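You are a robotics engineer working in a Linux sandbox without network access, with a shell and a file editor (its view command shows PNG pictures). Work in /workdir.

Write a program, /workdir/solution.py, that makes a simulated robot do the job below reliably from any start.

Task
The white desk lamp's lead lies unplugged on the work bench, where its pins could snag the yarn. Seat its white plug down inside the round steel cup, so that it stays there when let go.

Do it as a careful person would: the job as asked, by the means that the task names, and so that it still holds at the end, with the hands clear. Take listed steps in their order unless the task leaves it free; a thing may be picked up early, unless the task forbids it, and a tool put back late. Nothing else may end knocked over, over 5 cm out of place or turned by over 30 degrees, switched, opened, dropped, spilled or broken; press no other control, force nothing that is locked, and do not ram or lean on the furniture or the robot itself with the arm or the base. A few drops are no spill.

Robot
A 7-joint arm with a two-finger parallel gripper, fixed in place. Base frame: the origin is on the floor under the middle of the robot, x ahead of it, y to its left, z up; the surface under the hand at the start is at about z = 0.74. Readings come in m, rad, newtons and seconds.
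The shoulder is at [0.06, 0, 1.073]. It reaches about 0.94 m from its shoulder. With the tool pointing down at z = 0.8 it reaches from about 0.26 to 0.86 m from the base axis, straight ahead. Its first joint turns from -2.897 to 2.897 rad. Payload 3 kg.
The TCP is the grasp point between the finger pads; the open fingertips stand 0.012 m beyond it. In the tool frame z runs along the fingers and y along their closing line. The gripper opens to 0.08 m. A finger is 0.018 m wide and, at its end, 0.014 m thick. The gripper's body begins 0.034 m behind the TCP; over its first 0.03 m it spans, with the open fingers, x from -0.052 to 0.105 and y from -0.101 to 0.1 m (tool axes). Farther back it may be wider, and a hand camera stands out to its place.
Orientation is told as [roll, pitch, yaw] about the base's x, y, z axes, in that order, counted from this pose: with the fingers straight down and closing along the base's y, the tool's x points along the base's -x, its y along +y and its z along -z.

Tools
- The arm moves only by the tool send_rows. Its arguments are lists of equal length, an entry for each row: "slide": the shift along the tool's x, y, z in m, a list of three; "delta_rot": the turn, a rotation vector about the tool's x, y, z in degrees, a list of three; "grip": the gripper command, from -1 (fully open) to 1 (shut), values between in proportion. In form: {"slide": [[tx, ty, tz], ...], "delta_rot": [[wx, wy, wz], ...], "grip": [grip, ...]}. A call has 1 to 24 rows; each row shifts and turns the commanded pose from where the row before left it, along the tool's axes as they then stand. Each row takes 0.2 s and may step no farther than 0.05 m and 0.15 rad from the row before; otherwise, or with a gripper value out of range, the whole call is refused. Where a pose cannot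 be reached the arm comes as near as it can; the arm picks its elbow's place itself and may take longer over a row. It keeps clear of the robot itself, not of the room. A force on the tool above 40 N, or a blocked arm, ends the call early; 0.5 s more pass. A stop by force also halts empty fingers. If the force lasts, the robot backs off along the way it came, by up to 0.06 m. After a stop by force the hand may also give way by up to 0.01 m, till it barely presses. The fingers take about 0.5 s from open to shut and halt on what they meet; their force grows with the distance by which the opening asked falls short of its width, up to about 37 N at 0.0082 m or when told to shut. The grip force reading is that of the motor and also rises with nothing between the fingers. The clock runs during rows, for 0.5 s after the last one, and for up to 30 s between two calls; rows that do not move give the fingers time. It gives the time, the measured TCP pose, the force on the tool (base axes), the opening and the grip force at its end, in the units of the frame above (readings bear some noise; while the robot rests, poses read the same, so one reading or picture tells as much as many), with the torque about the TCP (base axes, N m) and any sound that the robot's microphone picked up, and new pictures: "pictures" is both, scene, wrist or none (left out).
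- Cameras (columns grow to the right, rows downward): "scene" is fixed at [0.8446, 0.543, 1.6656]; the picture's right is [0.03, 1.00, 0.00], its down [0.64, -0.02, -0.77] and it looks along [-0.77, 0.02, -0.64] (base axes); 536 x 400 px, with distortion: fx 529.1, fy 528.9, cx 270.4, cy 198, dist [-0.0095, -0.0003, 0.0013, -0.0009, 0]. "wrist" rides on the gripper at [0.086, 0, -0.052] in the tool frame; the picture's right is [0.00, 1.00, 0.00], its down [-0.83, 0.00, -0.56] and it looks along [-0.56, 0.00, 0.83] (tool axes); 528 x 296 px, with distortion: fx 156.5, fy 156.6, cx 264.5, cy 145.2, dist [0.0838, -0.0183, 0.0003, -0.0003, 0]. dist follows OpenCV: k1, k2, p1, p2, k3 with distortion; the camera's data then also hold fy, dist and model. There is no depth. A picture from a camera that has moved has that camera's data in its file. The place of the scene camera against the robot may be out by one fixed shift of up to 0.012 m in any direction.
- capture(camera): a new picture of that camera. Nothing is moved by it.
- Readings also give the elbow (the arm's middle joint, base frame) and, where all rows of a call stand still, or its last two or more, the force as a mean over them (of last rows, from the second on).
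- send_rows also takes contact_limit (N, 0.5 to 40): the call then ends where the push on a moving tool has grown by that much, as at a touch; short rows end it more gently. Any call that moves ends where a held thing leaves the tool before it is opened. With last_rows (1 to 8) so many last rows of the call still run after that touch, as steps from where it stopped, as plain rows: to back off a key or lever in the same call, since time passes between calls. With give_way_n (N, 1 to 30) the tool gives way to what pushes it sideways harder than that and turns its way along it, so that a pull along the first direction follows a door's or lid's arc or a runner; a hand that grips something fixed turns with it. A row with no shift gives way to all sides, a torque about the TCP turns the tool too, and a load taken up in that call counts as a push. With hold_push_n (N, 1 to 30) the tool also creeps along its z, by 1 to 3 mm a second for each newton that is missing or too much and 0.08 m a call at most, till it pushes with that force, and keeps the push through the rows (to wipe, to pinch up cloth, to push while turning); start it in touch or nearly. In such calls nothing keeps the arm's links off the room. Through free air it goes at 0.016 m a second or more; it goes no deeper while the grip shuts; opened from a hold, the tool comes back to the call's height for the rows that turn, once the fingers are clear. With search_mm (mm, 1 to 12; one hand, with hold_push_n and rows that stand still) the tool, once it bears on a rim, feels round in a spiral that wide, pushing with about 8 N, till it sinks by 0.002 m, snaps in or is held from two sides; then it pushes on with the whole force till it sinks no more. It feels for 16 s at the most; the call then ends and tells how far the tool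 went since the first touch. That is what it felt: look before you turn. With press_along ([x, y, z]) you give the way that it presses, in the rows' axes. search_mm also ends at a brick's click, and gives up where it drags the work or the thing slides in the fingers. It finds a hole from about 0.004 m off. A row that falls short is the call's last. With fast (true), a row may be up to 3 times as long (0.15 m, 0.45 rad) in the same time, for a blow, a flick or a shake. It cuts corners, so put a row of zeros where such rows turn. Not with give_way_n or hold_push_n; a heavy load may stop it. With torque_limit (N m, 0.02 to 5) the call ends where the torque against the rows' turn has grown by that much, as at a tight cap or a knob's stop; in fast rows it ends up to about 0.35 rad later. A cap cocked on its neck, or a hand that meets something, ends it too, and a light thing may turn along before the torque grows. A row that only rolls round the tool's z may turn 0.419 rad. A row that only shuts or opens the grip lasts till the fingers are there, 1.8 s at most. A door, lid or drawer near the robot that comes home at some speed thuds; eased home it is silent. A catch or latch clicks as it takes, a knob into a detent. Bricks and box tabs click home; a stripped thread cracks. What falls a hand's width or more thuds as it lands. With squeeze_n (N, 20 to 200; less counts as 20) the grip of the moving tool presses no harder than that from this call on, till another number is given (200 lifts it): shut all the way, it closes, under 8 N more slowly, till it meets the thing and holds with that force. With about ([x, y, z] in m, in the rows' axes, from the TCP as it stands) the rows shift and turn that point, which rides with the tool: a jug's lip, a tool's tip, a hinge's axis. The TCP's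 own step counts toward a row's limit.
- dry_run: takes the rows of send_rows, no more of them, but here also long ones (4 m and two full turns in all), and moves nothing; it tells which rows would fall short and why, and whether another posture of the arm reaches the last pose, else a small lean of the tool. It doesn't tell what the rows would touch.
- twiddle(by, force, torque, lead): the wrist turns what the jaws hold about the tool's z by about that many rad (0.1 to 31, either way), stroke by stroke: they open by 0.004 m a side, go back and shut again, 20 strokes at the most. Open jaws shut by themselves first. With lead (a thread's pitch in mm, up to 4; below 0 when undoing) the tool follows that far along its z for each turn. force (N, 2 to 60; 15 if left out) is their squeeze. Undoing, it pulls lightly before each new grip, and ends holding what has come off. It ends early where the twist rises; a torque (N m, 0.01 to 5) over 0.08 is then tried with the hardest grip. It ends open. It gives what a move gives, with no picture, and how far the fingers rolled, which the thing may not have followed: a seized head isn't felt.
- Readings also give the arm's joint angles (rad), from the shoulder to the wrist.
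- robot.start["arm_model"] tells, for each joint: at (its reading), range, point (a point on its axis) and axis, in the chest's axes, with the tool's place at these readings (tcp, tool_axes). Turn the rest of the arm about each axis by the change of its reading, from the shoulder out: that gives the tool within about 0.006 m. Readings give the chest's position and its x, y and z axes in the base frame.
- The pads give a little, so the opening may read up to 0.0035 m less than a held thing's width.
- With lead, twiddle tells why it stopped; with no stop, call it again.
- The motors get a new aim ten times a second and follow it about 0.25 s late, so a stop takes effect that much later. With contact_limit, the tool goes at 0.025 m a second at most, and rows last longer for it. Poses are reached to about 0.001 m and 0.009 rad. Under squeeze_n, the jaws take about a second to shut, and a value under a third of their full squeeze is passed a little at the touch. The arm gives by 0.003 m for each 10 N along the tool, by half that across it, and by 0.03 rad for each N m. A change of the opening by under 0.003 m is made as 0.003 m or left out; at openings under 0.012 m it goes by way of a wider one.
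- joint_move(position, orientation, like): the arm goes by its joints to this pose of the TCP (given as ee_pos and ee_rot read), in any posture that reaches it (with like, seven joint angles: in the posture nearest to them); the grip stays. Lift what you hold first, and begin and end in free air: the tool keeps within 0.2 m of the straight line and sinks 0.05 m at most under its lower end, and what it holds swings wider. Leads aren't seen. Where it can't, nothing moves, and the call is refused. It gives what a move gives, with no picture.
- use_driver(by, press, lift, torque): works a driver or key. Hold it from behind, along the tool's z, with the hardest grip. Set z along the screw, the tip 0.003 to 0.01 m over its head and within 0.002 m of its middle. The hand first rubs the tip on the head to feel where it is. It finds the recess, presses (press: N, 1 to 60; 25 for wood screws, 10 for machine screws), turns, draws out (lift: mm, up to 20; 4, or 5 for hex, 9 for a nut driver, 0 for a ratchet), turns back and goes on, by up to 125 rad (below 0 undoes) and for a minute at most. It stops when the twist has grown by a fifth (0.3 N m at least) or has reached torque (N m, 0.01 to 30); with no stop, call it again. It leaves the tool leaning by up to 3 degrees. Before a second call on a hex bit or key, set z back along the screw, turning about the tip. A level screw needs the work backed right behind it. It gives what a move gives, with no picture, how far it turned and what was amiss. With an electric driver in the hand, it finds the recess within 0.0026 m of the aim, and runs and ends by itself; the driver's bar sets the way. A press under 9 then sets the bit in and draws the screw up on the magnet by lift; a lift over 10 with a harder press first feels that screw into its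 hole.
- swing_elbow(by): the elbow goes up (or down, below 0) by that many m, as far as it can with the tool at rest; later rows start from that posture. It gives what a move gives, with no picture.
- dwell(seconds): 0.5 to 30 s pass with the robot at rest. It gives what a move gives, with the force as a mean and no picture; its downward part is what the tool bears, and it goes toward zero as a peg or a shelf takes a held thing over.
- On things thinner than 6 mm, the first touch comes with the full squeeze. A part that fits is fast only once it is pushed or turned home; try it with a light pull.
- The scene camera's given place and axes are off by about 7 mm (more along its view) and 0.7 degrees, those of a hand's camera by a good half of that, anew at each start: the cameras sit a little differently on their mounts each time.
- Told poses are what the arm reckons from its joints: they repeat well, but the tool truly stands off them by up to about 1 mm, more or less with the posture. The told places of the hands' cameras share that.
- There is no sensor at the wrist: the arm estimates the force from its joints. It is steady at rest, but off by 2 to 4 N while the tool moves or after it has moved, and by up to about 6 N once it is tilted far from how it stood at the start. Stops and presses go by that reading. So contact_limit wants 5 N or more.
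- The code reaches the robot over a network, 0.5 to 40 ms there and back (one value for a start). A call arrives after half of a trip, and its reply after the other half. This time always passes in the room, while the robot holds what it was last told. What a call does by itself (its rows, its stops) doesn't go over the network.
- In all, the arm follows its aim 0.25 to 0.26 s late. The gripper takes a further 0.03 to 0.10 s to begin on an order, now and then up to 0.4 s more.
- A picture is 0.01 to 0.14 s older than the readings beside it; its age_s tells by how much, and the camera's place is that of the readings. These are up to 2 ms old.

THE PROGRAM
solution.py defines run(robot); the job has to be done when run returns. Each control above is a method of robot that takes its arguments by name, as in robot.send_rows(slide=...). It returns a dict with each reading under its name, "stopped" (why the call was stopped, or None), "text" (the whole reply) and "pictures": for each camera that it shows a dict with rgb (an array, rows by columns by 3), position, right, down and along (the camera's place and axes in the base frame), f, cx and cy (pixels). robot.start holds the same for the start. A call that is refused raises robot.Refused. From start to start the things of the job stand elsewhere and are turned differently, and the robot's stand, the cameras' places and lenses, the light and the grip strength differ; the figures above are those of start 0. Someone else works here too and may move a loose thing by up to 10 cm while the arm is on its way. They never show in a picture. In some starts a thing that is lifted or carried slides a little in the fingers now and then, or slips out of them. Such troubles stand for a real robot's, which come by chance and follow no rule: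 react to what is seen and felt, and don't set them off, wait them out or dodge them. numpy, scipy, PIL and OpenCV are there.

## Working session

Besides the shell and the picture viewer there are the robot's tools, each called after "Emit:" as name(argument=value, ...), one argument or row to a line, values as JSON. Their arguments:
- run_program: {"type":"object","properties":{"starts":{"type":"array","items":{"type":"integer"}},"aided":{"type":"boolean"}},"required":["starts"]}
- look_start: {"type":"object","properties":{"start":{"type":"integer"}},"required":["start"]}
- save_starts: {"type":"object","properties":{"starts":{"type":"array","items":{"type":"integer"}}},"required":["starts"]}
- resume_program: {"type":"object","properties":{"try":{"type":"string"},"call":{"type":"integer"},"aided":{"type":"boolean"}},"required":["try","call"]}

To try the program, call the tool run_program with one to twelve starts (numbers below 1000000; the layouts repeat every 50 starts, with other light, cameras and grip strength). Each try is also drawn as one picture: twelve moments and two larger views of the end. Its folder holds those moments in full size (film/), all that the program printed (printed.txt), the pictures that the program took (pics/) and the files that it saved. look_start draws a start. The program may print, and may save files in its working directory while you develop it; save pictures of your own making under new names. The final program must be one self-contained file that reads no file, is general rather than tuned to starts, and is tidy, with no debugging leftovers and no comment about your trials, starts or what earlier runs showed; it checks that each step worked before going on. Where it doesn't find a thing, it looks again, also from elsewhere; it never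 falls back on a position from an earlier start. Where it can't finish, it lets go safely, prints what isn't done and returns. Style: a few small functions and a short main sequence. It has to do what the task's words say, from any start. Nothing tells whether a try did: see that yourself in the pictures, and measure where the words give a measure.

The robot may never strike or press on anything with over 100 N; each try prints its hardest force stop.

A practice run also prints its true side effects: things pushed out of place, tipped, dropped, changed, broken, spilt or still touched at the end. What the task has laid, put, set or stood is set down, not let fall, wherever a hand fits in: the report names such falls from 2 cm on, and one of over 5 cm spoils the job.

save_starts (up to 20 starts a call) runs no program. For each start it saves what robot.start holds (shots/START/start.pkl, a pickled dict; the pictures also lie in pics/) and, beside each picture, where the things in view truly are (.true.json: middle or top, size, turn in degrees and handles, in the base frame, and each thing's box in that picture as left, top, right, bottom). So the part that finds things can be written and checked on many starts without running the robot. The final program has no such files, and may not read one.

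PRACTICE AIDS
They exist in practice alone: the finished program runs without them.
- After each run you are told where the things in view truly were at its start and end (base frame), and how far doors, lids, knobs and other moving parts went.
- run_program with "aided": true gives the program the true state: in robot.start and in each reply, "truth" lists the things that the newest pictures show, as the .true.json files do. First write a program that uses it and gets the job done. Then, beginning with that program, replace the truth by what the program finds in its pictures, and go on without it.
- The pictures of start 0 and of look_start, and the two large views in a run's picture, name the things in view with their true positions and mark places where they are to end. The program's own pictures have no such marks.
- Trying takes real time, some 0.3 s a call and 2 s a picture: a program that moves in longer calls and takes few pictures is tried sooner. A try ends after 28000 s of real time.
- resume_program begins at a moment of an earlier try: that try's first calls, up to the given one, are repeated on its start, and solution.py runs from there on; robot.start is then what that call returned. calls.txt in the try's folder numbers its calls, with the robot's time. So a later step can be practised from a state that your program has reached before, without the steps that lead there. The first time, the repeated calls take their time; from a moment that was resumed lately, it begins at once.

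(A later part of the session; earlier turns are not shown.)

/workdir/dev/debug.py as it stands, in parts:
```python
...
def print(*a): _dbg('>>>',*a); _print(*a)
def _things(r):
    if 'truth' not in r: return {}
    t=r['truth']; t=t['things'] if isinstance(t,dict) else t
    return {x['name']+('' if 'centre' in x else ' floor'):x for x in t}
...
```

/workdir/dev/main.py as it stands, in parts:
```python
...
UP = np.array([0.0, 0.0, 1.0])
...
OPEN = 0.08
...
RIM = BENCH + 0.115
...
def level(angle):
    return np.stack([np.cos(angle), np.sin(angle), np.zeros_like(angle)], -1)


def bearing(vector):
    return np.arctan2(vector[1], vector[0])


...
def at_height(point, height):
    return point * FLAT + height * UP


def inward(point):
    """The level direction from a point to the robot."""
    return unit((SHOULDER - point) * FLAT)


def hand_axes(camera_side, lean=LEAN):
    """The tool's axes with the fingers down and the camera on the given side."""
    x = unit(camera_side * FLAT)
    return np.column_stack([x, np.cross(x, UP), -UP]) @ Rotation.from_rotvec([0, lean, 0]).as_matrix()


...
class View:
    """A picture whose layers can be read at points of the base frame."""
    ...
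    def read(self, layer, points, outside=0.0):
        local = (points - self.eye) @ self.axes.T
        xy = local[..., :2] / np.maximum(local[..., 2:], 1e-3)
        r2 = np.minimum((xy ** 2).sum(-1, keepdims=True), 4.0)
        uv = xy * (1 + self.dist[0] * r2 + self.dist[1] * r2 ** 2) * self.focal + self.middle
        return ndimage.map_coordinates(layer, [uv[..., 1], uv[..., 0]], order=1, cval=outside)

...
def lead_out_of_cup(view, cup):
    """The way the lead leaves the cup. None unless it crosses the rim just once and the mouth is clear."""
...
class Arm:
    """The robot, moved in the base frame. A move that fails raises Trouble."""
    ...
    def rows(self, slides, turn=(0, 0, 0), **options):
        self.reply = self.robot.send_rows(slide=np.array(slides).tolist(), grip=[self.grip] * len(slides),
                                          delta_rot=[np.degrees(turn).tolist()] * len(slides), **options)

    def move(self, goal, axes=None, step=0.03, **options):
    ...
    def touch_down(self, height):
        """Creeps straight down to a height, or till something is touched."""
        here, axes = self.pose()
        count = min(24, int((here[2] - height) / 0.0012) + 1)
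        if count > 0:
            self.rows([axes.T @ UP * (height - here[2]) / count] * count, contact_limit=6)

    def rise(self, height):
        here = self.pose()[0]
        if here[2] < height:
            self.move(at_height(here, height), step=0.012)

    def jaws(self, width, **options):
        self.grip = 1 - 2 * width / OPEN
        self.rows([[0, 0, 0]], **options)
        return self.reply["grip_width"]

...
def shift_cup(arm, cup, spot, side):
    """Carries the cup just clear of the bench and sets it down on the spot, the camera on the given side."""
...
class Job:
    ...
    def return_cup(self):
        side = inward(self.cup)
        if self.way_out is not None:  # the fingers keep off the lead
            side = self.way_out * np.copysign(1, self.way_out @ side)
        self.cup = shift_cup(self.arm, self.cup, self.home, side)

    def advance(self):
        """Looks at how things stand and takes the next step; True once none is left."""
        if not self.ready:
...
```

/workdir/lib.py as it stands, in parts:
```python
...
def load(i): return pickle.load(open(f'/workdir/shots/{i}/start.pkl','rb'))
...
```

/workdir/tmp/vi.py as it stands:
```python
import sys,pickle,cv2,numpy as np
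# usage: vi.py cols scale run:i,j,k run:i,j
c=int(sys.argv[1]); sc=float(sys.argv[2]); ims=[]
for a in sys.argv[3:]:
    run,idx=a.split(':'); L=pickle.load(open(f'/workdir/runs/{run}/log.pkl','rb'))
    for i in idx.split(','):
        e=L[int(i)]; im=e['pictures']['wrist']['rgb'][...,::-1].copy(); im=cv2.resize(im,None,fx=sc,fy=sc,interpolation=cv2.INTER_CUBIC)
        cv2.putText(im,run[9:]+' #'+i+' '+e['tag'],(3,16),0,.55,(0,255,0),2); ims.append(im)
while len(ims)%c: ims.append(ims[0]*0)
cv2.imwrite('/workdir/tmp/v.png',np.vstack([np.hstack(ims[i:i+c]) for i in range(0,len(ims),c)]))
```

View /workdir/runs/027_start55/seq.png

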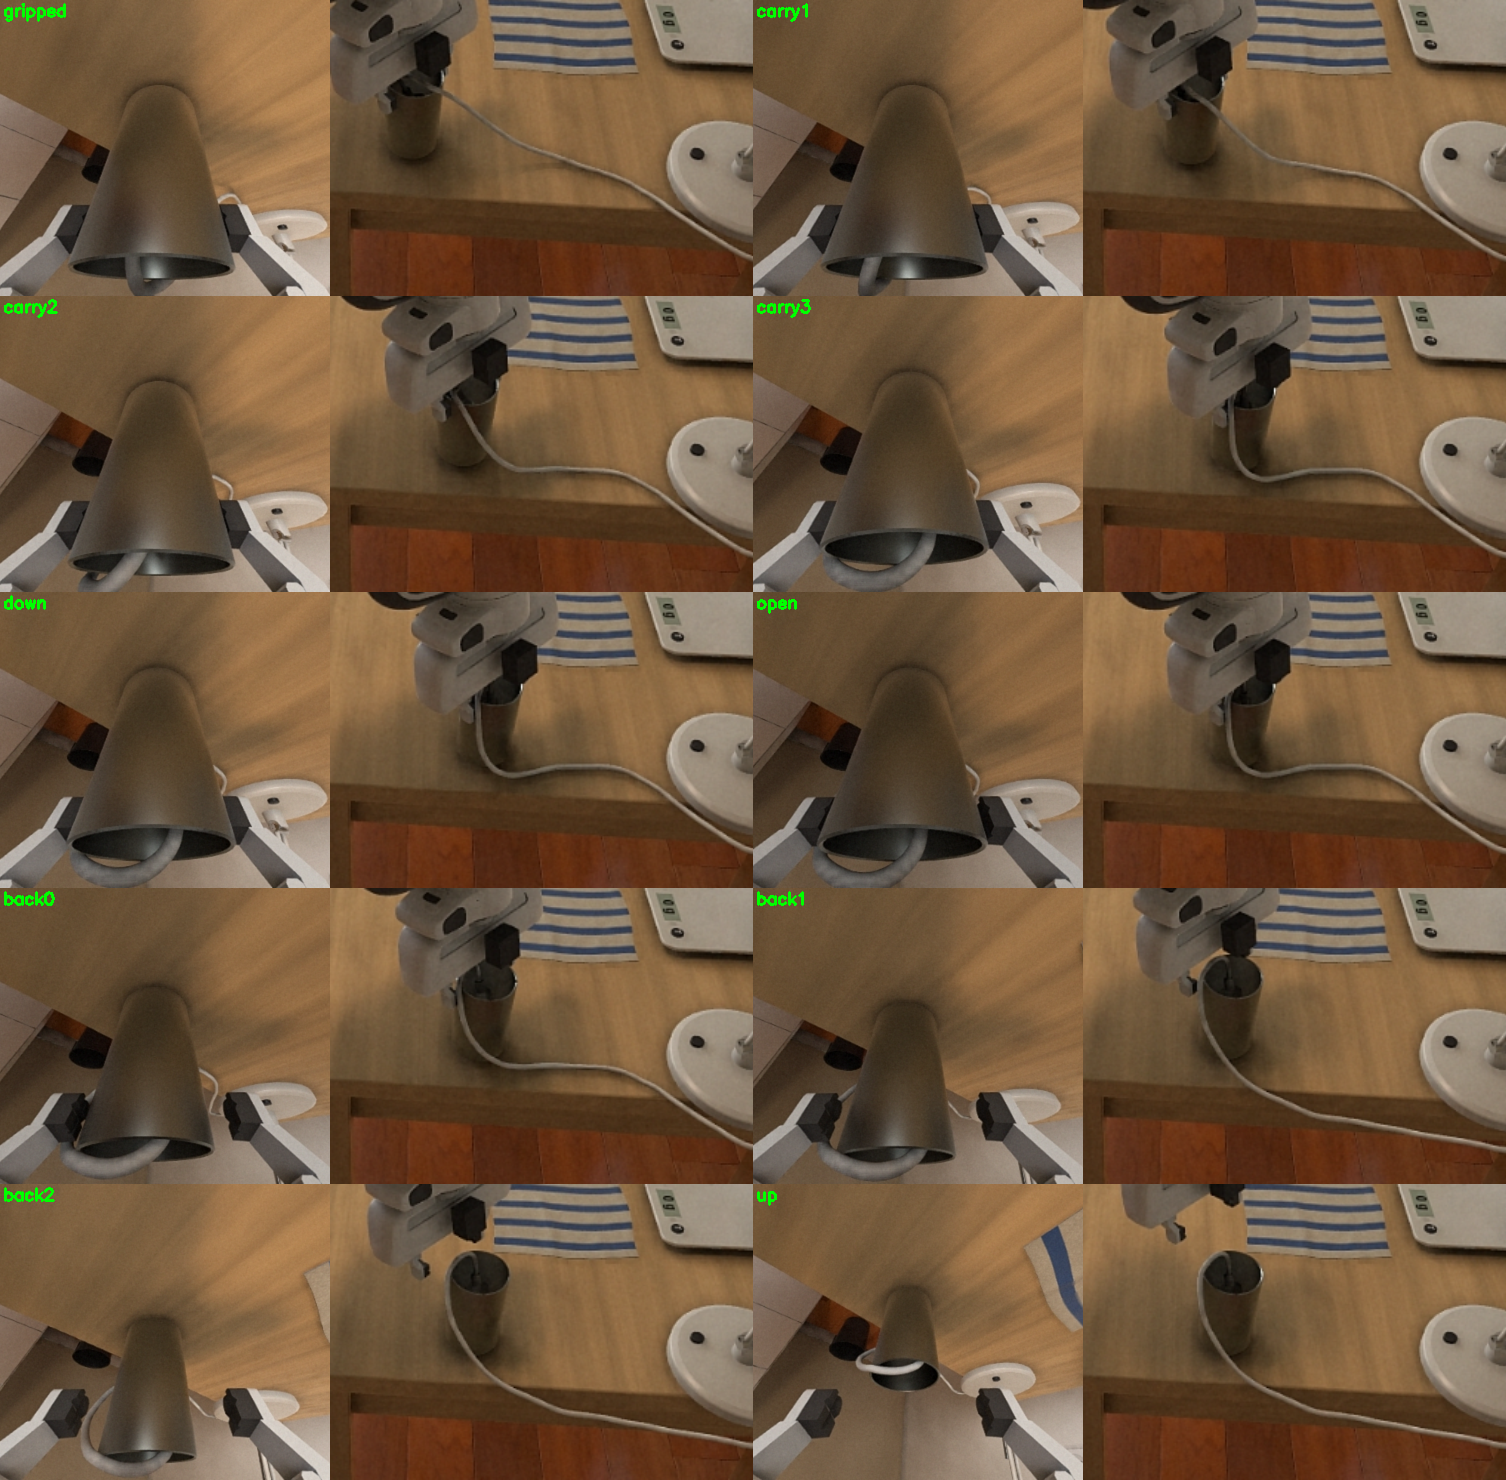

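```bash
cd /workdir; cat > tmp/ret.py <<'EOF'
import sys,glob,pickle,re,numpy as np
for d in sorted(sum([glob.glob(f'/workdir/runs/{p}_start*') for p in sys.argv[1:]],[])):
    try: L=pickle.load(open(d+'/log.pkl','rb')); txt=open(d+'/dbg.txt').read()
    except Exception: continue
    sc=[i for i,e in enumerate(L) if e['tag']=='shift_cup']
    if len(sc)<2: continue
    def cup(e):
        T=e['truth']
        return np.array(T['steel cup']['centre'][:2]) if 'steel cup' in T else np.array(T['steel cup floor']['top'][:2]) if 'steel cup floor' in T else np.full(2,np.nan)
    home,park,end=cup(L[sc[0]]),cup(L[sc[1]]),cup(L[-1])
    sw=[e['truth']['desk lamp switch']['centre'][:2] for e in L if 'desk lamp switch' in e['truth']]
    b=lambda v: round(np.degrees(np.arctan2(v[1],v[0])))
    print(d[14:],'carry %.0f mm at'%(1000*np.linalg.norm(home-park)),b(home-park),'lamp at',b(np.array(sw[-1])-park) if sw else None,'outward',b(park-[0.06,0]),'way out',re.findall(r'way out (\S+)',txt),'end off mm',np.round((end-home)*1000),'tilt',L[-1]['truth'].get('steel cup',{}).get('tilt'),'plug z',L[-1]['truth'].get('desk lamp plug',{}).get('centre',[0,0,0])[2],len(sc))
EOF
python tmp/ret.py 019 021 023 025 026
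```

```text
021_start14 carry 39 mm at 90 lamp at 88 outward 92 way out [] end off mm [-1. -4.] tilt 0 plug z 0.909 2
021_start8 carry 62 mm at 71 lamp at 94 outward 83 way out [] end off mm [-1. -1.] tilt 0 plug z 0.8 2
023_start0 carry 134 mm at 81 lamp at 93 outward 83 way out ['42', '-30'] end off mm [-4. -5.] tilt 2 plug z 0.798 2
023_start15 carry 96 mm at 71 lamp at 67 outward 98 way out ['15', '-18'] end off mm [0. 1.] tilt 0 plug z 0.782 2
023_start27 carry 81 mm at 91 lamp at 93 outward 89 way out ['30', '-105'] end off mm [ 1. -7.] tilt 0 plug z 0.799 2
023_start29 carry 81 mm at 77 lamp at 79 outward 98 way out ['17', '-70'] end off mm [3. 0.] tilt 0 plug z 0.799 2
025_start2 carry 136 mm at 82 lamp at 94 outward 83 way out ['48', '40'] end off mm [-1. -1.] tilt 0 plug z 0.797 2
026_start100 carry 203 mm at 85 lamp at 94 outward 81 way out ['48', '28'] end off mm [ 3. -3.] tilt 0 plug z 0.797 2
026_start5 carry 109 mm at 86 lamp at 91 outward 85 way out ['32', '-65'] end off mm [2. 2.] tilt 0 plug z 0.798 2
026_start51 carry 125 mm at 85 lamp at 79 outward 97 way out ['37', '-73'] end off mm [ 2. -4.] tilt 0 plug z 0.799 2
026_start55 carry 98 mm at 79 lamp at 88 outward 86 way out ['45', '-68'] end off mm [-15. -18.] tilt 0 plug z 0.798 2
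```

```bash
cd /workdir; cp dev/main.py dev/main_v2.py; python - <<'EOF'
p='dev/main.py'; s=open(p).read()
old='''        side = inward(self.cup)
        if self.way_out is not None:  # the fingers keep off the lead
            side = self.way_out * np.copysign(1, self.way_out @ side)
        self.cup = shift_cup(self.arm, self.cup, self.home, side)
'''
new='''        side = inward(self.cup)
        if self.way_out is not None:  # the lead, which swings aside as it slackens, stays between the fingers
            swing = np.clip(10 * np.cross(self.home - self.cup, self.way_out)[2], -0.7, 0.7)
            gap = level(bearing(self.way_out) + swing)
            side = gap if gap @ side > 0.7 else -gap
        self.cup = shift_cup(self.arm, self.cup, self.home, side)
'''
assert old in s
open(p,'w').write(s.replace(old,new))
EOF
cat dev/main.py dev/debug.py > solution.py; python -c "import solution"
```

```text
(no output)
```

Emit:
run_program(
  starts=[55,27,51,29,0,65,64,58,52,105],
  aided=true,
)

```text
start 55: the program ran to its end; ended at 102 s after 74 calls; force stops 0; side effects: none; picture: runs/028_start55/film.png
truly, at the start (base frame, m): desk lamp plug middle [0.11, 0.784, 0.761], turned 2.0 degrees
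truly, at the end (base frame, m): desk lamp plug middle [0.118, 0.651, 0.799], turned -42.0 degrees; steel cup middle [0.118, 0.659, 0.798], turned 2.0 degrees; desk lamp cord middle [0.159, 0.758, 0.769]; desk lamp middle [0.026, 0.946, 0.968], turned -81.0 degrees; desk lamp switch middle [0.105, 0.911, 0.762], slid to -0.0 (shut 0.0, open 0.002); woven sample middle [-0.148, 0.777, 0.741], its own corners [[-0.256, 0.671, 0.742], [-0.039, 0.676, 0.741], [-0.043, 0.876, 0.741], [-0.26, 0.871, 0.741]], 100% lying open; yarn scale tare button middle [-0.085, 0.934, 0.759], slid to -0.0 (shut 0.0, open 0.002)
truly, parts that move: yarn scale tare button slides from 0 (shut) to 2 (open) mm: -0 at the start, -0 to -0 on the way, -0 at the end; desk lamp switch slides from 0 (shut) to 2 (open) mm: -0 at the start, -0 to -0 on the way, -0 at the end
The plug is seated in the cup.

start 27: the program ran to its end; ended at 103 s after 74 calls; force stops 0; side effects: none; picture: runs/028_start27/film.png
truly, at the start (base frame, m): desk lamp plug middle [0.06, 0.784, 0.761], turned 2.0 degrees
truly, at the end (base frame, m): desk lamp plug middle [0.073, 0.614, 0.799], turned -22.0 degrees; steel cup middle [0.076, 0.623, 0.798], turned -39.0 degrees; desk lamp cord middle [0.117, 0.738, 0.77]; desk lamp switch middle [0.056, 0.908, 0.762], slid to -0.0 (shut 0.0, open 0.002); desk lamp middle [-0.021, 0.947, 0.968], turned -84.0 degrees; woven sample middle [-0.198, 0.777, 0.741], its own corners [[-0.306, 0.671, 0.742], [-0.089, 0.676, 0.741], [-0.093, 0.876, 0.741], [-0.31, 0.871, 0.741]], 100% lying open; yarn scale tare button middle [-0.135, 0.934, 0.759], slid to -0.0 (shut 0.0, open 0.002)
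truly, parts that move: yarn scale tare button slides from 0 (shut) to 2 (open) mm: -0 at the start, -0 to -0 on the way, -0 at the end; desk lamp switch slides from 0 (shut) to 2 (open) mm: -0 at the start, -0 to -0 on the way, -0 at the end
The plug is seated in the cup.

start 51: the program ran to its end; ended at 113 s after 75 calls; force stops 0; side effects: none; picture: runs/028_start51/film.png
truly, at the start (base frame, m): desk lamp plug middle [0.06, 0.834, 0.761], turned 2.0 degrees; steel cup top [-0.007, 0.749, 0.744], turned -178.0 degrees
truly, at the end (base frame, m): desk lamp plug middle [-0.009, 0.738, 0.797], turned -74.0 degrees; steel cup top [-0.005, 0.744, 0.744], turned 178.0 degrees; steel cup middle [-0.005, 0.744, 0.798], turned 178.0 degrees; desk lamp cord middle [0.061, 0.808, 0.77]; desk lamp middle [-0.027, 0.991, 0.968], turned -84.0 degrees; desk lamp switch middle [0.049, 0.951, 0.762], slid to -0.0 (shut 0.0, open 0.002); woven sample middle [-0.198, 0.827, 0.741], its own corners [[-0.306, 0.721, 0.742], [-0.089, 0.726, 0.741], [-0.093, 0.926, 0.741], [-0.31, 0.921, 0.741]], 100% lying open; yarn scale tare button middle [-0.135, 0.984, 0.759], slid to -0.0 (shut 0.0, open 0.002); pencil middle [-0.335, 0.8, 0.744], turned 88.0 degrees; yarn scale middle [-0.19, 1.07, 0.749], turned 0.0 degrees
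truly, parts that move: yarn scale tare button slides from 0 (shut) to 2 (open) mm: -0 at the start, -0 to -0 on the way, -0 at the end; desk lamp switch slides from 0 (shut) to 2 (open) mm: -0 at the start, -0 to -0 on the way, -0 at the end; tool drawer slides from 0 (shut) to 300 (open) mm: 0 at the start, 0 to 0 on the way, 0 at the end; ball winder crank turns from 0 (shut) to 360 (open) degrees: -0 at the start, -0 to -0 on the way, -0 at the end
The plug is seated in the cup.

start 29: the program ran to its end; ended at 107 s after 73 calls; force stops 0; side effects: none; picture: runs/028_start29/film.png
truly, at the start (base frame, m): desk lamp plug middle [0.06, 0.734, 0.761], turned 2.0 degrees; steel cup middle [0.008, 0.605, 0.798], turned 134.0 degrees
truly, at the end (base frame, m): desk lamp plug middle [0.006, 0.599, 0.796], turned -10.0 degrees; steel cup middle [0.009, 0.606, 0.798], turned 133.0 degrees; desk lamp cord middle [0.085, 0.702, 0.778]; desk lamp middle [-0.02, 0.9, 0.968], turned -87.0 degrees; desk lamp switch middle [0.055, 0.857, 0.762], slid to -0.0 (shut 0.0, open 0.002); woven sample middle [-0.198, 0.727, 0.741], its own corners [[-0.306, 0.621, 0.742], [-0.089, 0.626, 0.741], [-0.093, 0.826, 0.741], [-0.31, 0.821, 0.741]], 100% lying open; yarn scale tare button middle [-0.135, 0.884, 0.759], slid to -0.0 (shut 0.0, open 0.002); pencil middle [-0.335, 0.7, 0.744], turned 88.0 degrees; yarn scale middle [-0.19, 0.97, 0.749], turned 0.0 degrees
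truly, parts that move: yarn scale tare button slides from 0 (shut) to 2 (open) mm: -0 at the start, -0 to -0 on the way, -0 at the end; desk lamp switch slides from 0 (shut) to 2 (open) mm: -0 at the start, -0 to -0 on the way, -0 at the end
The plug is seated in the cup.

start 0: the program ran to its end; ended at 144 s after 102 calls; force stops 0; side effects: steel cup was pushed out of place; picture: runs/028_start0/film.png
truly, at the start (base frame, m): desk lamp plug middle [0.11, 0.739, 0.761], turned 1.0 degrees; steel cup top [0.145, 0.645, 0.744], turned -174.0 degrees
truly, at the end (base frame, m): desk lamp plug middle [0.13, 0.63, 0.797], turned -95.0 degrees; steel cup middle [0.137, 0.635, 0.798], turned 123.0 degrees; desk lamp cord middle [0.178, 0.704, 0.768]; desk lamp middle [0.03, 0.894, 0.968], turned -79.0 degrees; desk lamp switch middle [0.11, 0.863, 0.762], slid to -0.0 (shut 0.0, open 0.002); woven sample middle [-0.148, 0.727, 0.741], its own corners [[-0.256, 0.621, 0.742], [-0.039, 0.626, 0.741], [-0.043, 0.826, 0.741], [-0.26, 0.821, 0.741]], 100% lying open; yarn scale tare button middle [-0.085, 0.884, 0.759], slid to -0.0 (shut 0.0, open 0.002); yarn scale middle [-0.14, 0.97, 0.749], turned 0.0 degrees
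truly, parts that move: yarn scale tare button slides from 0 (shut) to 2 (open) mm: -0 at the start, -0 to -0 on the way, -0 at the end; desk lamp switch slides from 0 (shut) to 2 (open) mm: -0 at the start, -0 to -0 on the way, -0 at the end
Trouble: the cup did not arrive
The plug is seated in the cup.

start 65: the program ran to its end; ended at 104 s after 73 calls; force stops 0; side effects: none; picture: runs/028_start65/film.png
truly, at the start (base frame, m): desk lamp plug middle [0.11, 0.784, 0.761], turned 2.0 degrees; steel cup top [0.002, 0.702, 0.744], turned -87.0 degrees
truly, at the end (base frame, m): desk lamp plug middle [0.0, 0.698, 0.783], turned -13.0 degrees; steel cup top [0.001, 0.705, 0.744], turned -100.0 degrees; steel cup middle [0.001, 0.705, 0.798], turned -100.0 degrees; desk lamp cord middle [0.124, 0.759, 0.784]; desk lamp middle [0.025, 0.946, 0.968], turned -86.0 degrees; woven sample middle [-0.148, 0.777, 0.741], its own corners [[-0.256, 0.671, 0.742], [-0.039, 0.676, 0.741], [-0.043, 0.876, 0.741], [-0.26, 0.871, 0.741]], 100% lying open; desk lamp switch middle [0.099, 0.904, 0.762], slid to -0.0 (shut 0.0, open 0.002); yarn scale tare button middle [-0.085, 0.934, 0.759], slid to -0.0 (shut 0.0, open 0.002); pencil middle [-0.285, 0.75, 0.744], turned 88.0 degrees; yarn scale middle [-0.14, 1.02, 0.749], turned 0.0 degrees; old warp slip middle [-0.375, 0.715, 0.74], its own corners [[-0.442, 0.683, 0.74], [-0.315, 0.672, 0.74], [-0.308, 0.747, 0.74], [-0.435, 0.758, 0.74]], 100% lying open
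truly, parts that move: yarn scale tare button slides from 0 (shut) to 2 (open) mm: -0 at the start, -0 to -0 on the way, -0 at the end; desk lamp switch slides from 0 (shut) to 2 (open) mm: -0 at the start, -0 to -0 on the way, -0 at the end
The plug is seated in the cup.

start 64: the program ran to its end; ended at 99 s after 73 calls; force stops 0; side effects: none; picture: runs/028_start64/film.png
truly, at the start (base frame, m): desk lamp plug middle [0.06, 0.734, 0.761], turned 2.0 degrees
truly, at the end (base frame, m): desk lamp plug middle [0.047, 0.534, 0.793], turned 47.0 degrees; steel cup middle [0.041, 0.538, 0.798], turned -50.0 degrees; desk lamp cord middle [0.1, 0.691, 0.781]; desk lamp switch middle [0.057, 0.858, 0.762], slid to -0.0 (shut 0.0, open 0.002); desk lamp middle [-0.017, 0.901, 0.968], turned -87.0 degrees; woven sample middle [-0.198, 0.727, 0.741], its own corners [[-0.306, 0.621, 0.742], [-0.089, 0.626, 0.741], [-0.093, 0.826, 0.741], [-0.31, 0.821, 0.741]], 100% lying open; yarn scale tare button middle [-0.135, 0.884, 0.759], slid to -0.0 (shut 0.0, open 0.002); pencil middle [-0.335, 0.7, 0.744], turned 88.0 degrees
truly, parts that move: yarn scale tare button slides from 0 (shut) to 2 (open) mm: -0 at the start, -0 to -0 on the way, -0 at the end; desk lamp switch slides from 0 (shut) to 2 (open) mm: -0 at the start, -0 to -0 on the way, -0 at the end
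The plug is seated in the cup.

start 58: the program ran to its end; ended at 105 s after 73 calls; force stops 0; side effects: none; picture: runs/028_start58/film.png
truly, at the start (base frame, m): desk lamp plug middle [0.11, 0.784, 0.761], turned 2.0 degrees; steel cup middle [0.152, 0.613, 0.798], turned -81.0 degrees
truly, at the end (base frame, m): desk lamp plug middle [0.16, 0.611, 0.797], turned 89.0 degrees; steel cup middle [0.152, 0.611, 0.798], turned -81.0 degrees; desk lamp cord middle [0.146, 0.753, 0.782]; desk lamp switch middle [0.097, 0.895, 0.762], slid to -0.0 (shut 0.0, open 0.002); desk lamp middle [0.03, 0.95, 0.968], turned -97.0 degrees; woven sample middle [-0.148, 0.777, 0.741], its own corners [[-0.256, 0.671, 0.742], [-0.039, 0.676, 0.741], [-0.043, 0.876, 0.741], [-0.26, 0.871, 0.741]], 100% lying open; yarn scale tare button middle [-0.085, 0.934, 0.759], slid to -0.0 (shut 0.0, open 0.002)
truly, parts that move: yarn scale tare button slides from 0 (shut) to 2 (open) mm: -0 at the start, -0 to -0 on the way, -0 at the end; desk lamp switch slides from 0 (shut) to 2 (open) mm: -0 at the start, -0 to -0 on the way, -0 at the end
The plug is seated in the cup.

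start 52: the program ran to its end; ended at 122 s after 86 calls; force stops 0; side effects: none; picture: runs/028_start52/film.png
truly, at the start (base frame, m): desk lamp plug middle [0.11, 0.834, 0.761], turned 2.0 degrees; steel cup top [0.148, 0.725, 0.744], turned -165.0 degrees
truly, at the end (base frame, m): desk lamp plug middle [0.141, 0.712, 0.798], turned -42.0 degrees; steel cup top [0.142, 0.72, 0.744], turned -168.0 degrees; steel cup middle [0.142, 0.72, 0.798], turned -168.0 degrees; desk lamp cord middle [0.176, 0.806, 0.77]; desk lamp middle [0.03, 0.997, 0.968], turned -82.0 degrees; desk lamp switch middle [0.108, 0.961, 0.762], slid to -0.0 (shut 0.0, open 0.002); woven sample middle [-0.148, 0.827, 0.741], its own corners [[-0.256, 0.721, 0.742], [-0.039, 0.726, 0.741], [-0.043, 0.926, 0.741], [-0.26, 0.921, 0.741]], 100% lying open; yarn scale tare button middle [-0.085, 0.984, 0.759], slid to -0.0 (shut 0.0, open 0.002)
truly, parts that move: yarn scale tare button slides from 0 (shut) to 2 (open) mm: -0 at the start, -0 to -0 on the way, -0 at the end; desk lamp switch slides from 0 (shut) to 2 (open) mm: -0 at the start, -0 to -0 on the way, -0 at the end; tool drawer slides from 0 (shut) to 300 (open) mm: 0 at the start, 0 to 0 on the way, 0 at the end
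The plug is seated in the cup.

start 105: the program ran to its end; ended at 107 s after 74 calls; force stops 0; side effects: none; picture: runs/028_start105/film.png
truly, at the start (base frame, m): desk lamp plug middle [0.11, 0.784, 0.761], turned 2.0 degrees; steel cup top [0.115, 0.661, 0.744], turned 4.0 degrees
truly, at the end (base frame, m): desk lamp plug middle [0.096, 0.656, 0.798], turned -67.0 degrees; steel cup top [0.101, 0.663, 0.744], turned -18.0 degrees; steel cup middle [0.101, 0.663, 0.798], turned -18.0 degrees; desk lamp cord middle [0.147, 0.743, 0.769]; desk lamp middle [0.028, 0.951, 0.968], turned -87.0 degrees; desk lamp switch middle [0.102, 0.908, 0.762], slid to -0.0 (shut 0.0, open 0.002); woven sample middle [-0.148, 0.777, 0.741], its own corners [[-0.256, 0.671, 0.742], [-0.039, 0.676, 0.741], [-0.043, 0.876, 0.741], [-0.26, 0.871, 0.741]], 100% lying open; yarn scale tare button middle [-0.085, 0.934, 0.759], slid to -0.0 (shut 0.0, open 0.002); pencil middle [-0.285, 0.75, 0.744], turned 88.0 degrees; yarn scale middle [-0.14, 1.02, 0.749], turned 0.0 degrees
truly, parts that move: yarn scale tare button slides from 0 (shut) to 2 (open) mm: -0 at the start, -0 to -0 on the way, -0 at the end; desk lamp switch slides from 0 (shut) to 2 (open) mm: -0 at the start, -0 to -0 on the way, -0 at the end
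The plug is seated in the cup.
```

```bash
cd /workdir; python tmp/ret.py 028; grep -v 'find_' runs/028_start0/dbg.txt | tail -22; python - <<'EOF'
import pickle
for run in ['028_start0','028_start105','028_start65','028_start52']:
    L=pickle.load(open(f'/workdir/runs/{run}/log.pkl','rb'))
    print(run,[(i,e['tag'][:8],e['truth']['steel cup']['yaw']) for i,e in enumerate(L) if 'steel cup' in e['truth']])
EOF
n=$(python -c "
import pickle;L=pickle.load(open('/workdir/runs/028_start0/log.pkl','rb'));print(','.join(str(i) for i in range(len(L)-9,len(L))))"); python tmp/vi.py 3 1 028_start0:$n
```

```text
028_start0 carry 135 mm at 81 lamp at 92 outward 83 way out ['45', '-115', '-125'] end off mm [ -8. -10.] tilt 0 plug z 0.797 3
028_start105 carry 112 mm at 76 lamp at 88 outward 87 way out ['20', '-115'] end off mm [-14.   2.] tilt 0 plug z 0.798 2
028_start27 carry 82 mm at 91 lamp at 93 outward 89 way out ['48', '-83'] end off mm [ 4. -5.] tilt 0 plug z 0.799 2
028_start29 carry 82 mm at 78 lamp at 79 outward 97 way out ['13', '-65'] end off mm [1. 1.] tilt 0 plug z 0.796 2
028_start51 carry 123 mm at 86 lamp at 79 outward 97 way out ['22', '-103'] end off mm [ 2. -5.] tilt 0 plug z 0.797 2
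028_start52 carry 121 mm at 81 lamp at 93 outward 83 way out ['37', '-85'] end off mm [-6. -5.] tilt 0 plug z 0.798 2
028_start55 carry 99 mm at 79 lamp at 89 outward 86 way out ['42', '-73'] end off mm [ 3. -2.] tilt 0 plug z 0.799 2
028_start58 carry 113 mm at 80 lamp at 95 outward 82 way out ['30', '15'] end off mm [ 0. -2.] tilt 0 plug z 0.797 2
028_start64 carry 33 mm at 72 lamp at 86 outward 93 way out ['25', '5'] end off mm [ 0. -1.] tilt 0 plug z 0.793 2
028_start65 carry 98 mm at 70 lamp at 66 outward 98 way out ['2', '-48'] end off mm [-1.  3.] tilt 0 plug z 0.783 2
#9 aim_plug t=73.5 tcp [0.1405, 0.5253, 0.9804] plug [0.132, 0.51, 0.908] 83 cup [0.125 0.512 0.798] 0
#10 aim_plug t=75.7 tcp [0.1419, 0.5251, 0.9661] plug [0.131, 0.51, 0.894] 81 cup [0.125 0.512 0.798] 0
#11 lower_plug t=78.5 tcp [0.1438, 0.5243, 0.952] plug [0.133, 0.509, 0.88] 81 cup [0.125 0.512 0.798] 0
#12 lower_plug t=80.7 tcp [0.1442, 0.5238, 0.9398] plug [0.133, 0.509, 0.868] 81 cup [0.125 0.512 0.798] 0
#13 lower_plug t=82.6 tcp [0.144, 0.5237, 0.9284] plug [0.133, 0.509, 0.856] 81 cup [0.125 0.512 0.798] 0
#14 lower_plug t=84.8 tcp [0.1438, 0.5241, 0.9155] plug [0.133, 0.509, 0.843] 81 cup [0.125 0.512 0.798] 0
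#15 look_into_cup t=92.6 tcp [0.1288, 0.5533, 0.9394] plug [0.131, 0.513, 0.794] 83 cup [0.124 0.512 0.798] 0
     way out 45
#16 look_at_cup t=95.5 tcp [0.12, 0.4837, 0.9646] plug [0.131, 0.513, 0.794] 83 cup [0.124 0.512 0.798] 0
#17 shift_cup t=99.2 tcp [0.1116, 0.512, 0.9005] plug [0.131, 0.513, 0.794] 83 cup [0.124 0.512 0.798] 0
    ! touch_down shift_cup t 111.0 [0.1457, 0.6452, 0.8454] F [1.7, -3.0, 0.8] w 0.0676 stopped in row 5: the force on the tool changed by as much as was aske 
#18 look_at_cup t=119.5 tcp [0.1419, 0.6165, 0.965] plug [0.113, 0.624, 0.798] 75 cup [0.118 0.63  0.798] 0
>>> Trouble: the cup did not arrive
#19 look_into_cup t=121.4 tcp [0.1287, 0.5525, 0.9402] plug [0.113, 0.624, 0.798] 75 cup [0.118 0.63  0.798] 0
     way out -115
#20 look_at_cup t=123.8 tcp [0.1149, 0.6007, 0.9646] plug [0.113, 0.624, 0.798] 75 cup [0.118 0.63  0.798] 0
#21 shift_cup t=126.0 tcp [0.1103, 0.6211, 0.8991] plug [0.113, 0.624, 0.798] 75 cup [0.118 0.63  0.798] 0
    ! touch_down shift_cup t 134.2 [0.1452, 0.6454, 0.8422] F [0.5, -0.4, -0.5] w 0.068 stopped in row 4: the force on the tool changed by as much as was aske 
#22 look_at_cup t=141.7 tcp [0.1411, 0.615, 0.9654] plug [0.13, 0.63, 0.797] 74 cup [0.137 0.635 0.798] 0
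#23 look_into_cup t=143.6 tcp [0.1414, 0.6754, 0.9393] plug [0.13, 0.63, 0.797] 74 cup [0.137 0.635 0.798] 0
     way out -125
>>> The plug is seated in the cup.
028_start0 [(1, 'get_read', -174.0), (2, 'survey', -174.0), (3, 'look_at_', -174.0), (4, 'shift_cu', -174.0), (5, 'look_at_', -174.0), (6, 'survey', -174.0), (7, 'look_at_', -174.0), (8, 'aim_plug', -174.0), (9, 'aim_plug', -174.0), (10, 'aim_plug', -174.0), (11, 'lower_pl', -174.0), (12, 'lower_pl', -174.0), (13, 'lower_pl', -174.0), (14, 'lower_pl', -174.0), (15, 'look_int', -175.0), (16, 'look_at_', -175.0), (17, 'shift_cu', -175.0), (18, 'look_at_', 133.0), (19, 'look_int', 133.0), (20, 'look_at_', 133.0), (21, 'shift_cu', 133.0), (22, 'look_at_', 123.0), (23, 'look_int', 123.0)]
028_start105 [(1, 'get_read', 4.0), (2, 'survey', 4.0), (3, 'survey', 4.0), (4, 'look_at_', 4.0), (5, 'shift_cu', 4.0), (6, 'look_at_', 4.0), (7, 'survey', 4.0), (8, 'look_at_', 4.0), (9, 'aim_plug', 4.0), (10, 'aim_plug', 4.0), (11, 'aim_plug', 4.0), (12, 'lower_pl', 4.0), (13, 'lower_pl', 4.0), (14, 'lower_pl', 4.0), (15, 'lower_pl', 4.0), (16, 'look_int', 4.0), (17, 'look_at_', 4.0), (18, 'shift_cu', 4.0), (19, 'look_at_', -18.0), (20, 'look_int', -18.0)]
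028_start65 [(1, 'get_read', -87.0), (2, 'survey', -87.0), (3, 'look_at_', -87.0), (4, 'shift_cu', -87.0), (5, 'look_at_', -87.0), (6, 'survey', -87.0), (7, 'look_at_', -87.0), (8, 'aim_plug', -87.0), (9, 'aim_plug', -87.0), (10, 'aim_plug', -87.0), (11, 'lower_pl', -87.0), (12, 'lower_pl', -87.0), (13, 'lower_pl', -87.0), (14, 'lower_pl', -87.0), (15, 'look_int', -99.0), (16, 'look_at_', -99.0), (17, 'shift_cu', -99.0), (18, 'look_at_', -100.0), (19, 'look_int', -100.0)]
028_start52 [(1, 'get_read', -165.0), (2, 'survey', -165.0), (3, 'survey', -165.0), (4, 'look_at_', -165.0), (5, 'shift_cu', -165.0), (6, 'look_at_', -165.0), (7, 'survey', -165.0), (8, 'look_at_', -165.0), (9, 'aim_plug', -165.0), (10, 'aim_plug', -165.0), (11, 'aim_plug', -165.0), (12, 'lower_pl', -165.0), (13, 'lower_pl', -165.0), (14, 'lower_pl', -165.0), (15, 'lower_pl', -165.0), (16, 'look_int', -165.0), (17, 'look_at_', -165.0), (18, 'shift_cu', -165.0), (19, 'look_at_', -168.0), (20, 'look_int', -168.0)]
```

View /workdir/tmp/v.png

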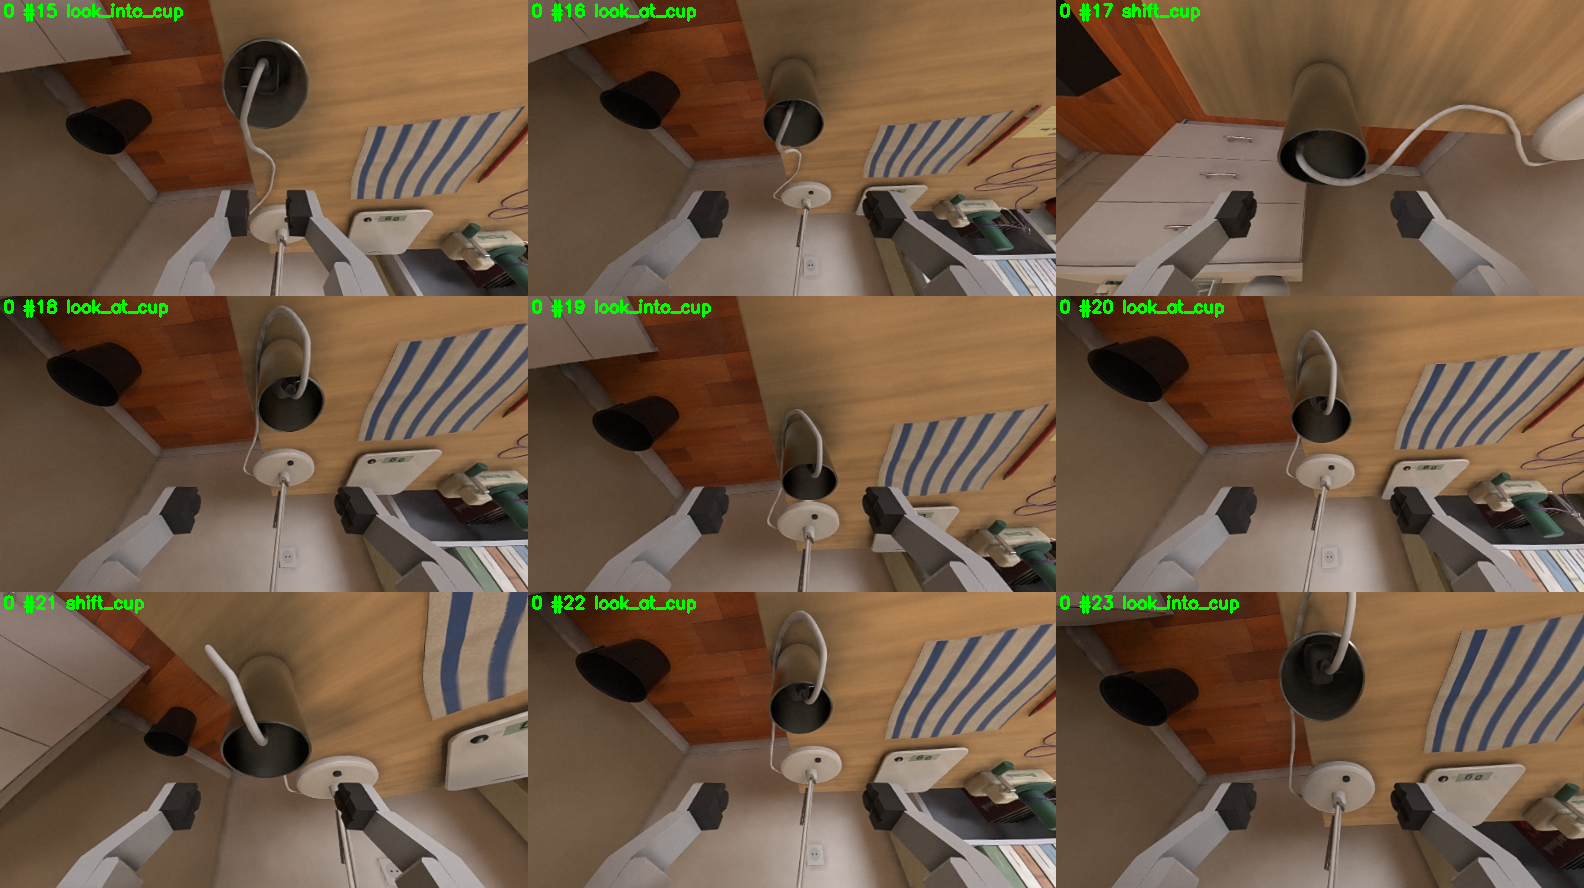

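```bash
cd /workdir; python - <<'EOF'
import pickle
L=pickle.load(open('/workdir/runs/028_start0/log.pkl','rb'))
for e in L:
    for k,v in e['truth'].items():
        if 'cup' in k and e['tag'] in('start','look_into_cup'): print(k,v)
EOF
grep -n '92.6\|95.5' runs/028_start0/calls.txt; for s in 105 27 65 52 58; do echo $s; grep -m1 look_into_cup runs/028_start$s/dbg.txt | cut -c1-40; t=$(grep -m1 look_into_cup runs/028_start$s/dbg.txt | sed 's/.*t=\([0-9.]*\) .*/\1/'); grep " $t s" runs/028_start$s/calls.txt; done
```

```text
steel cup floor {'name': 'steel cup', 'top': [0.145, 0.645, 0.744], 'size': [0.045, 0.045], 'yaw': -174.0}
steel cup floor {'name': 'steel cup', 'top': [0.124, 0.512, 0.744], 'size': [0.045, 0.045], 'yaw': -175.0}
steel cup {'name': 'steel cup', 'centre': [0.124, 0.512, 0.798], 'size': [0.07, 0.068, 0.115], 'yaw': -175.0, 'tilt': 0, 'foot_top_z': [0.74, 0.855]}
steel cup {'name': 'steel cup', 'centre': [0.118, 0.63, 0.798], 'size': [0.07, 0.068, 0.115], 'yaw': 133.0, 'tilt': 0, 'foot_top_z': [0.74, 0.855]}
steel cup {'name': 'steel cup', 'centre': [0.137, 0.635, 0.798], 'size': [0.07, 0.068, 0.115], 'yaw': 123.0, 'tilt': 0, 'foot_top_z': [0.74, 0.855]}
67:67 92.6 s send_rows
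70:70 95.5 s send_rows
105
#16 look_into_cup t=76.7 tcp [0.0904, 0.
57 76.7 s send_rows
27
#16 look_into_cup t=75.8 tcp [0.0745, 0.
57 75.8 s send_rows
65
#15 look_into_cup t=78.2 tcp [-0.0356, 0
56 78.2 s send_rows
52
#16 look_into_cup t=92.3 tcp [0.134, 0.6
68 92.3 s send_rows
58
#15 look_into_cup t=76.4 tcp [0.1378, 0.
56 76.4 s send_rows
```

```bash
cd /workdir; cat > dev/exp5.py <<'EOF'

HOMES={0:(0.145,0.645),105:(0.115,0.661),27:(0.072,0.628),65:(0.002,0.702),52:(0.148,0.725),58:(0.152,0.613)}
def run(robot):
    import os
    n=int(os.getcwd().split('start')[-1]) if 'start' in os.getcwd() else START
    arm=Arm(robot); arm.grip=1-2*0.022/OPEN
    ims=[]
    def state(t):
        r=arm.reply; T=_things(r)
        _print(t,r['ee_pos'],r['wrist_force'],r['grip_width'],[(k[-4:],T[k].get('centre',T[k].get('top')),T[k].get('tilt'),T[k].get('yaw')) for k in T if k in('steel cup','desk lamp plug')]); return T
    def show(t):
        arm.rows([[0,0,0]],pictures='both'); r=arm.reply; T=state(t)
        w=r['pictures']['wrist']['rgb'][...,::-1]; s=r['pictures']['scene']['rgb'][...,::-1][200:400,250:536]
        s=cv2.resize(s,None,fx=296/200,fy=296/200); im=np.hstack([w[:,100:430],s]).copy(); cv2.putText(im,t,(3,16),0,.55,(0,255,0),2); ims.append(im); return T
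    T=show('begin')
    cup=at_height(np.array(T['steel cup']['centre']),RIM); home=np.array([*HOMES[n],RIM])
    way_out=lead_out_of_cup(View(arm.reply['pictures']['wrist']),cup)
    wall=level(bearing(way_out)-np.copysign(1.75,np.cross(home-cup,way_out)[2]))
    side=np.cross(UP,wall); side*=np.sign(side@inward(cup))
    axes=Rotation.from_rotvec(TAPER*np.cross(UP,wall)).as_matrix()@hand_axes(side)
    _print('wall',np.degrees(bearing(wall)),'side',np.degrees(bearing(side)),'tool z',axes[:,2])
    grasp=0.0335*wall-0.01*UP
    try:
        arm.move(cup+grasp+0.05*UP,axes); arm.jaws(0.013); show('above')
        arm.move(cup+grasp,step=0.005,contact_limit=8); show('down')
        arm.jaws(0,squeeze_n=20); show('gripped')
        arm.move(cup+grasp+0.004*UP)
        for k in (1,2):
            arm.move(cup+(home-cup)*k/2+grasp+0.004*UP,step=0.006); show('carry%d'%k)
        arm.touch_down(RIM-0.01); show('set')
        arm.jaws(0.013,squeeze_n=200); show('open')
        arm.rise(RIM+0.005); show('rise')
        arm.rise(RIM+0.05); show('up')
    finally:
        while len(ims)%2: ims.append(ims[0]*0)
        cv2.imwrite('seq.png',np.vstack([np.hstack(ims[i:i+2]) for i in range(0,len(ims),2)]))
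TAPER=0.04
START=0
EOF
cat dev/main.py dev/debug.py dev/exp5.py > solution.py
```

```text
(no output)
```

Emit:
resume_program(
  try="028_start0",
  call=67,
  aided=true,
)

```text
start 0: the program ran to its end; ended at 115 s after 21 calls; force stops 0; side effects: none; picture: runs/029_start0/film.png
truly, at the start (base frame, m): desk lamp plug middle [0.11, 0.739, 0.761], turned 1.0 degrees; steel cup top [0.145, 0.645, 0.744], turned -174.0 degrees
truly, at the end (base frame, m): desk lamp plug middle [0.133, 0.628, 0.798], turned -53.0 degrees; steel cup middle [0.136, 0.636, 0.798], turned 171.0 degrees; desk lamp cord middle [0.174, 0.715, 0.77]; desk lamp switch middle [0.114, 0.866, 0.762], slid to -0.0 (shut 0.0, open 0.002); desk lamp middle [0.035, 0.899, 0.968], turned -80.0 degrees; woven sample middle [-0.148, 0.727, 0.741], its own corners [[-0.256, 0.621, 0.742], [-0.039, 0.626, 0.741], [-0.043, 0.826, 0.741], [-0.26, 0.821, 0.741]], 100% lying open; yarn scale tare button middle [-0.085, 0.884, 0.759], slid to -0.0 (shut 0.0, open 0.002); yarn scale middle [-0.14, 0.97, 0.749], turned 0.0 degrees; pencil middle [-0.285, 0.7, 0.744], turned 88.0 degrees
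truly, parts that move: yarn scale tare button slides from 0 (shut) to 2 (open) mm: -0 at the start, -0 to -0 on the way, -0 at the end; desk lamp switch slides from 0 (shut) to 2 (open) mm: -0 at the start, -0 to -0 on the way, -0 at the end; tool drawer slides from 0 (shut) to 300 (open) mm: 0 at the start, 0 to 0 on the way, 0 at the end
begin [0.1289, 0.5531, 0.9376] [1.1, -1.1, -2.7] 0.022 [('plug', [0.131, 0.513, 0.793], 83, 83.0), (' cup', [0.125, 0.513, 0.798], 0, -174.0)]
wall 157.76761414789405 side -112.23238585210596 tool z [ 0.11507692  0.17816421 -0.97724859]
above [0.0938, 0.5252, 0.8942] [2.1, -1.0, -3.0] 0.0133 [('plug', [0.131, 0.513, 0.793], 83, 83.0), (' cup', [0.125, 0.513, 0.798], 0, -174.0)]
down [0.0941, 0.5259, 0.8456] [2.1, -0.9, 0.0] 0.0133 [('plug', [0.131, 0.513, 0.793], 83, 83.0), (' cup', [0.125, 0.513, 0.798], 0, -174.0)]
gripped [0.0938, 0.5261, 0.8456] [1.0, 0.4, 0.0] 0.0049 [('plug', [0.131, 0.513, 0.794], 84, 81.0), (' cup', [0.124, 0.513, 0.798], 1, -174.0)]
carry1 [0.105, 0.5924, 0.8501] [-0.2, -2.0, -3.3] 0.0049 [('plug', [0.14, 0.574, 0.801], 86, 34.0), (' cup', [0.135, 0.579, 0.802], 1, -174.0)]
carry2 [0.1134, 0.6573, 0.8491] [1.2, -2.0, -2.1] 0.0049 [('plug', [0.143, 0.635, 0.802], 66, -38.0), (' cup', [0.143, 0.644, 0.801], 1, -175.0)]
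set [0.1126, 0.658, 0.8474] [-0.2, -3.0, 1.4] 0.0049 [('plug', [0.143, 0.636, 0.8], 66, -38.0), (' cup', [0.143, 0.645, 0.799], 1, -175.0)]
open [0.1123, 0.6577, 0.8474] [2.5, -1.3, -0.9] 0.0129 [(' cup', [0.136, 0.636, 0.798], 0, 171.0)]
rise [0.1137, 0.6578, 0.8582] [-0.2, -0.4, -1.9] 0.0129 [('plug', [0.133, 0.628, 0.798], 66, -53.0), (' cup', [0.136, 0.636, 0.798], 0, 171.0)]
up [0.1134, 0.658, 0.9045] [2.2, -1.3, -1.6] 0.0129 [('plug', [0.133, 0.628, 0.798], 66, -53.0), (' cup', [0.136, 0.636, 0.798], 0, 171.0)]
```

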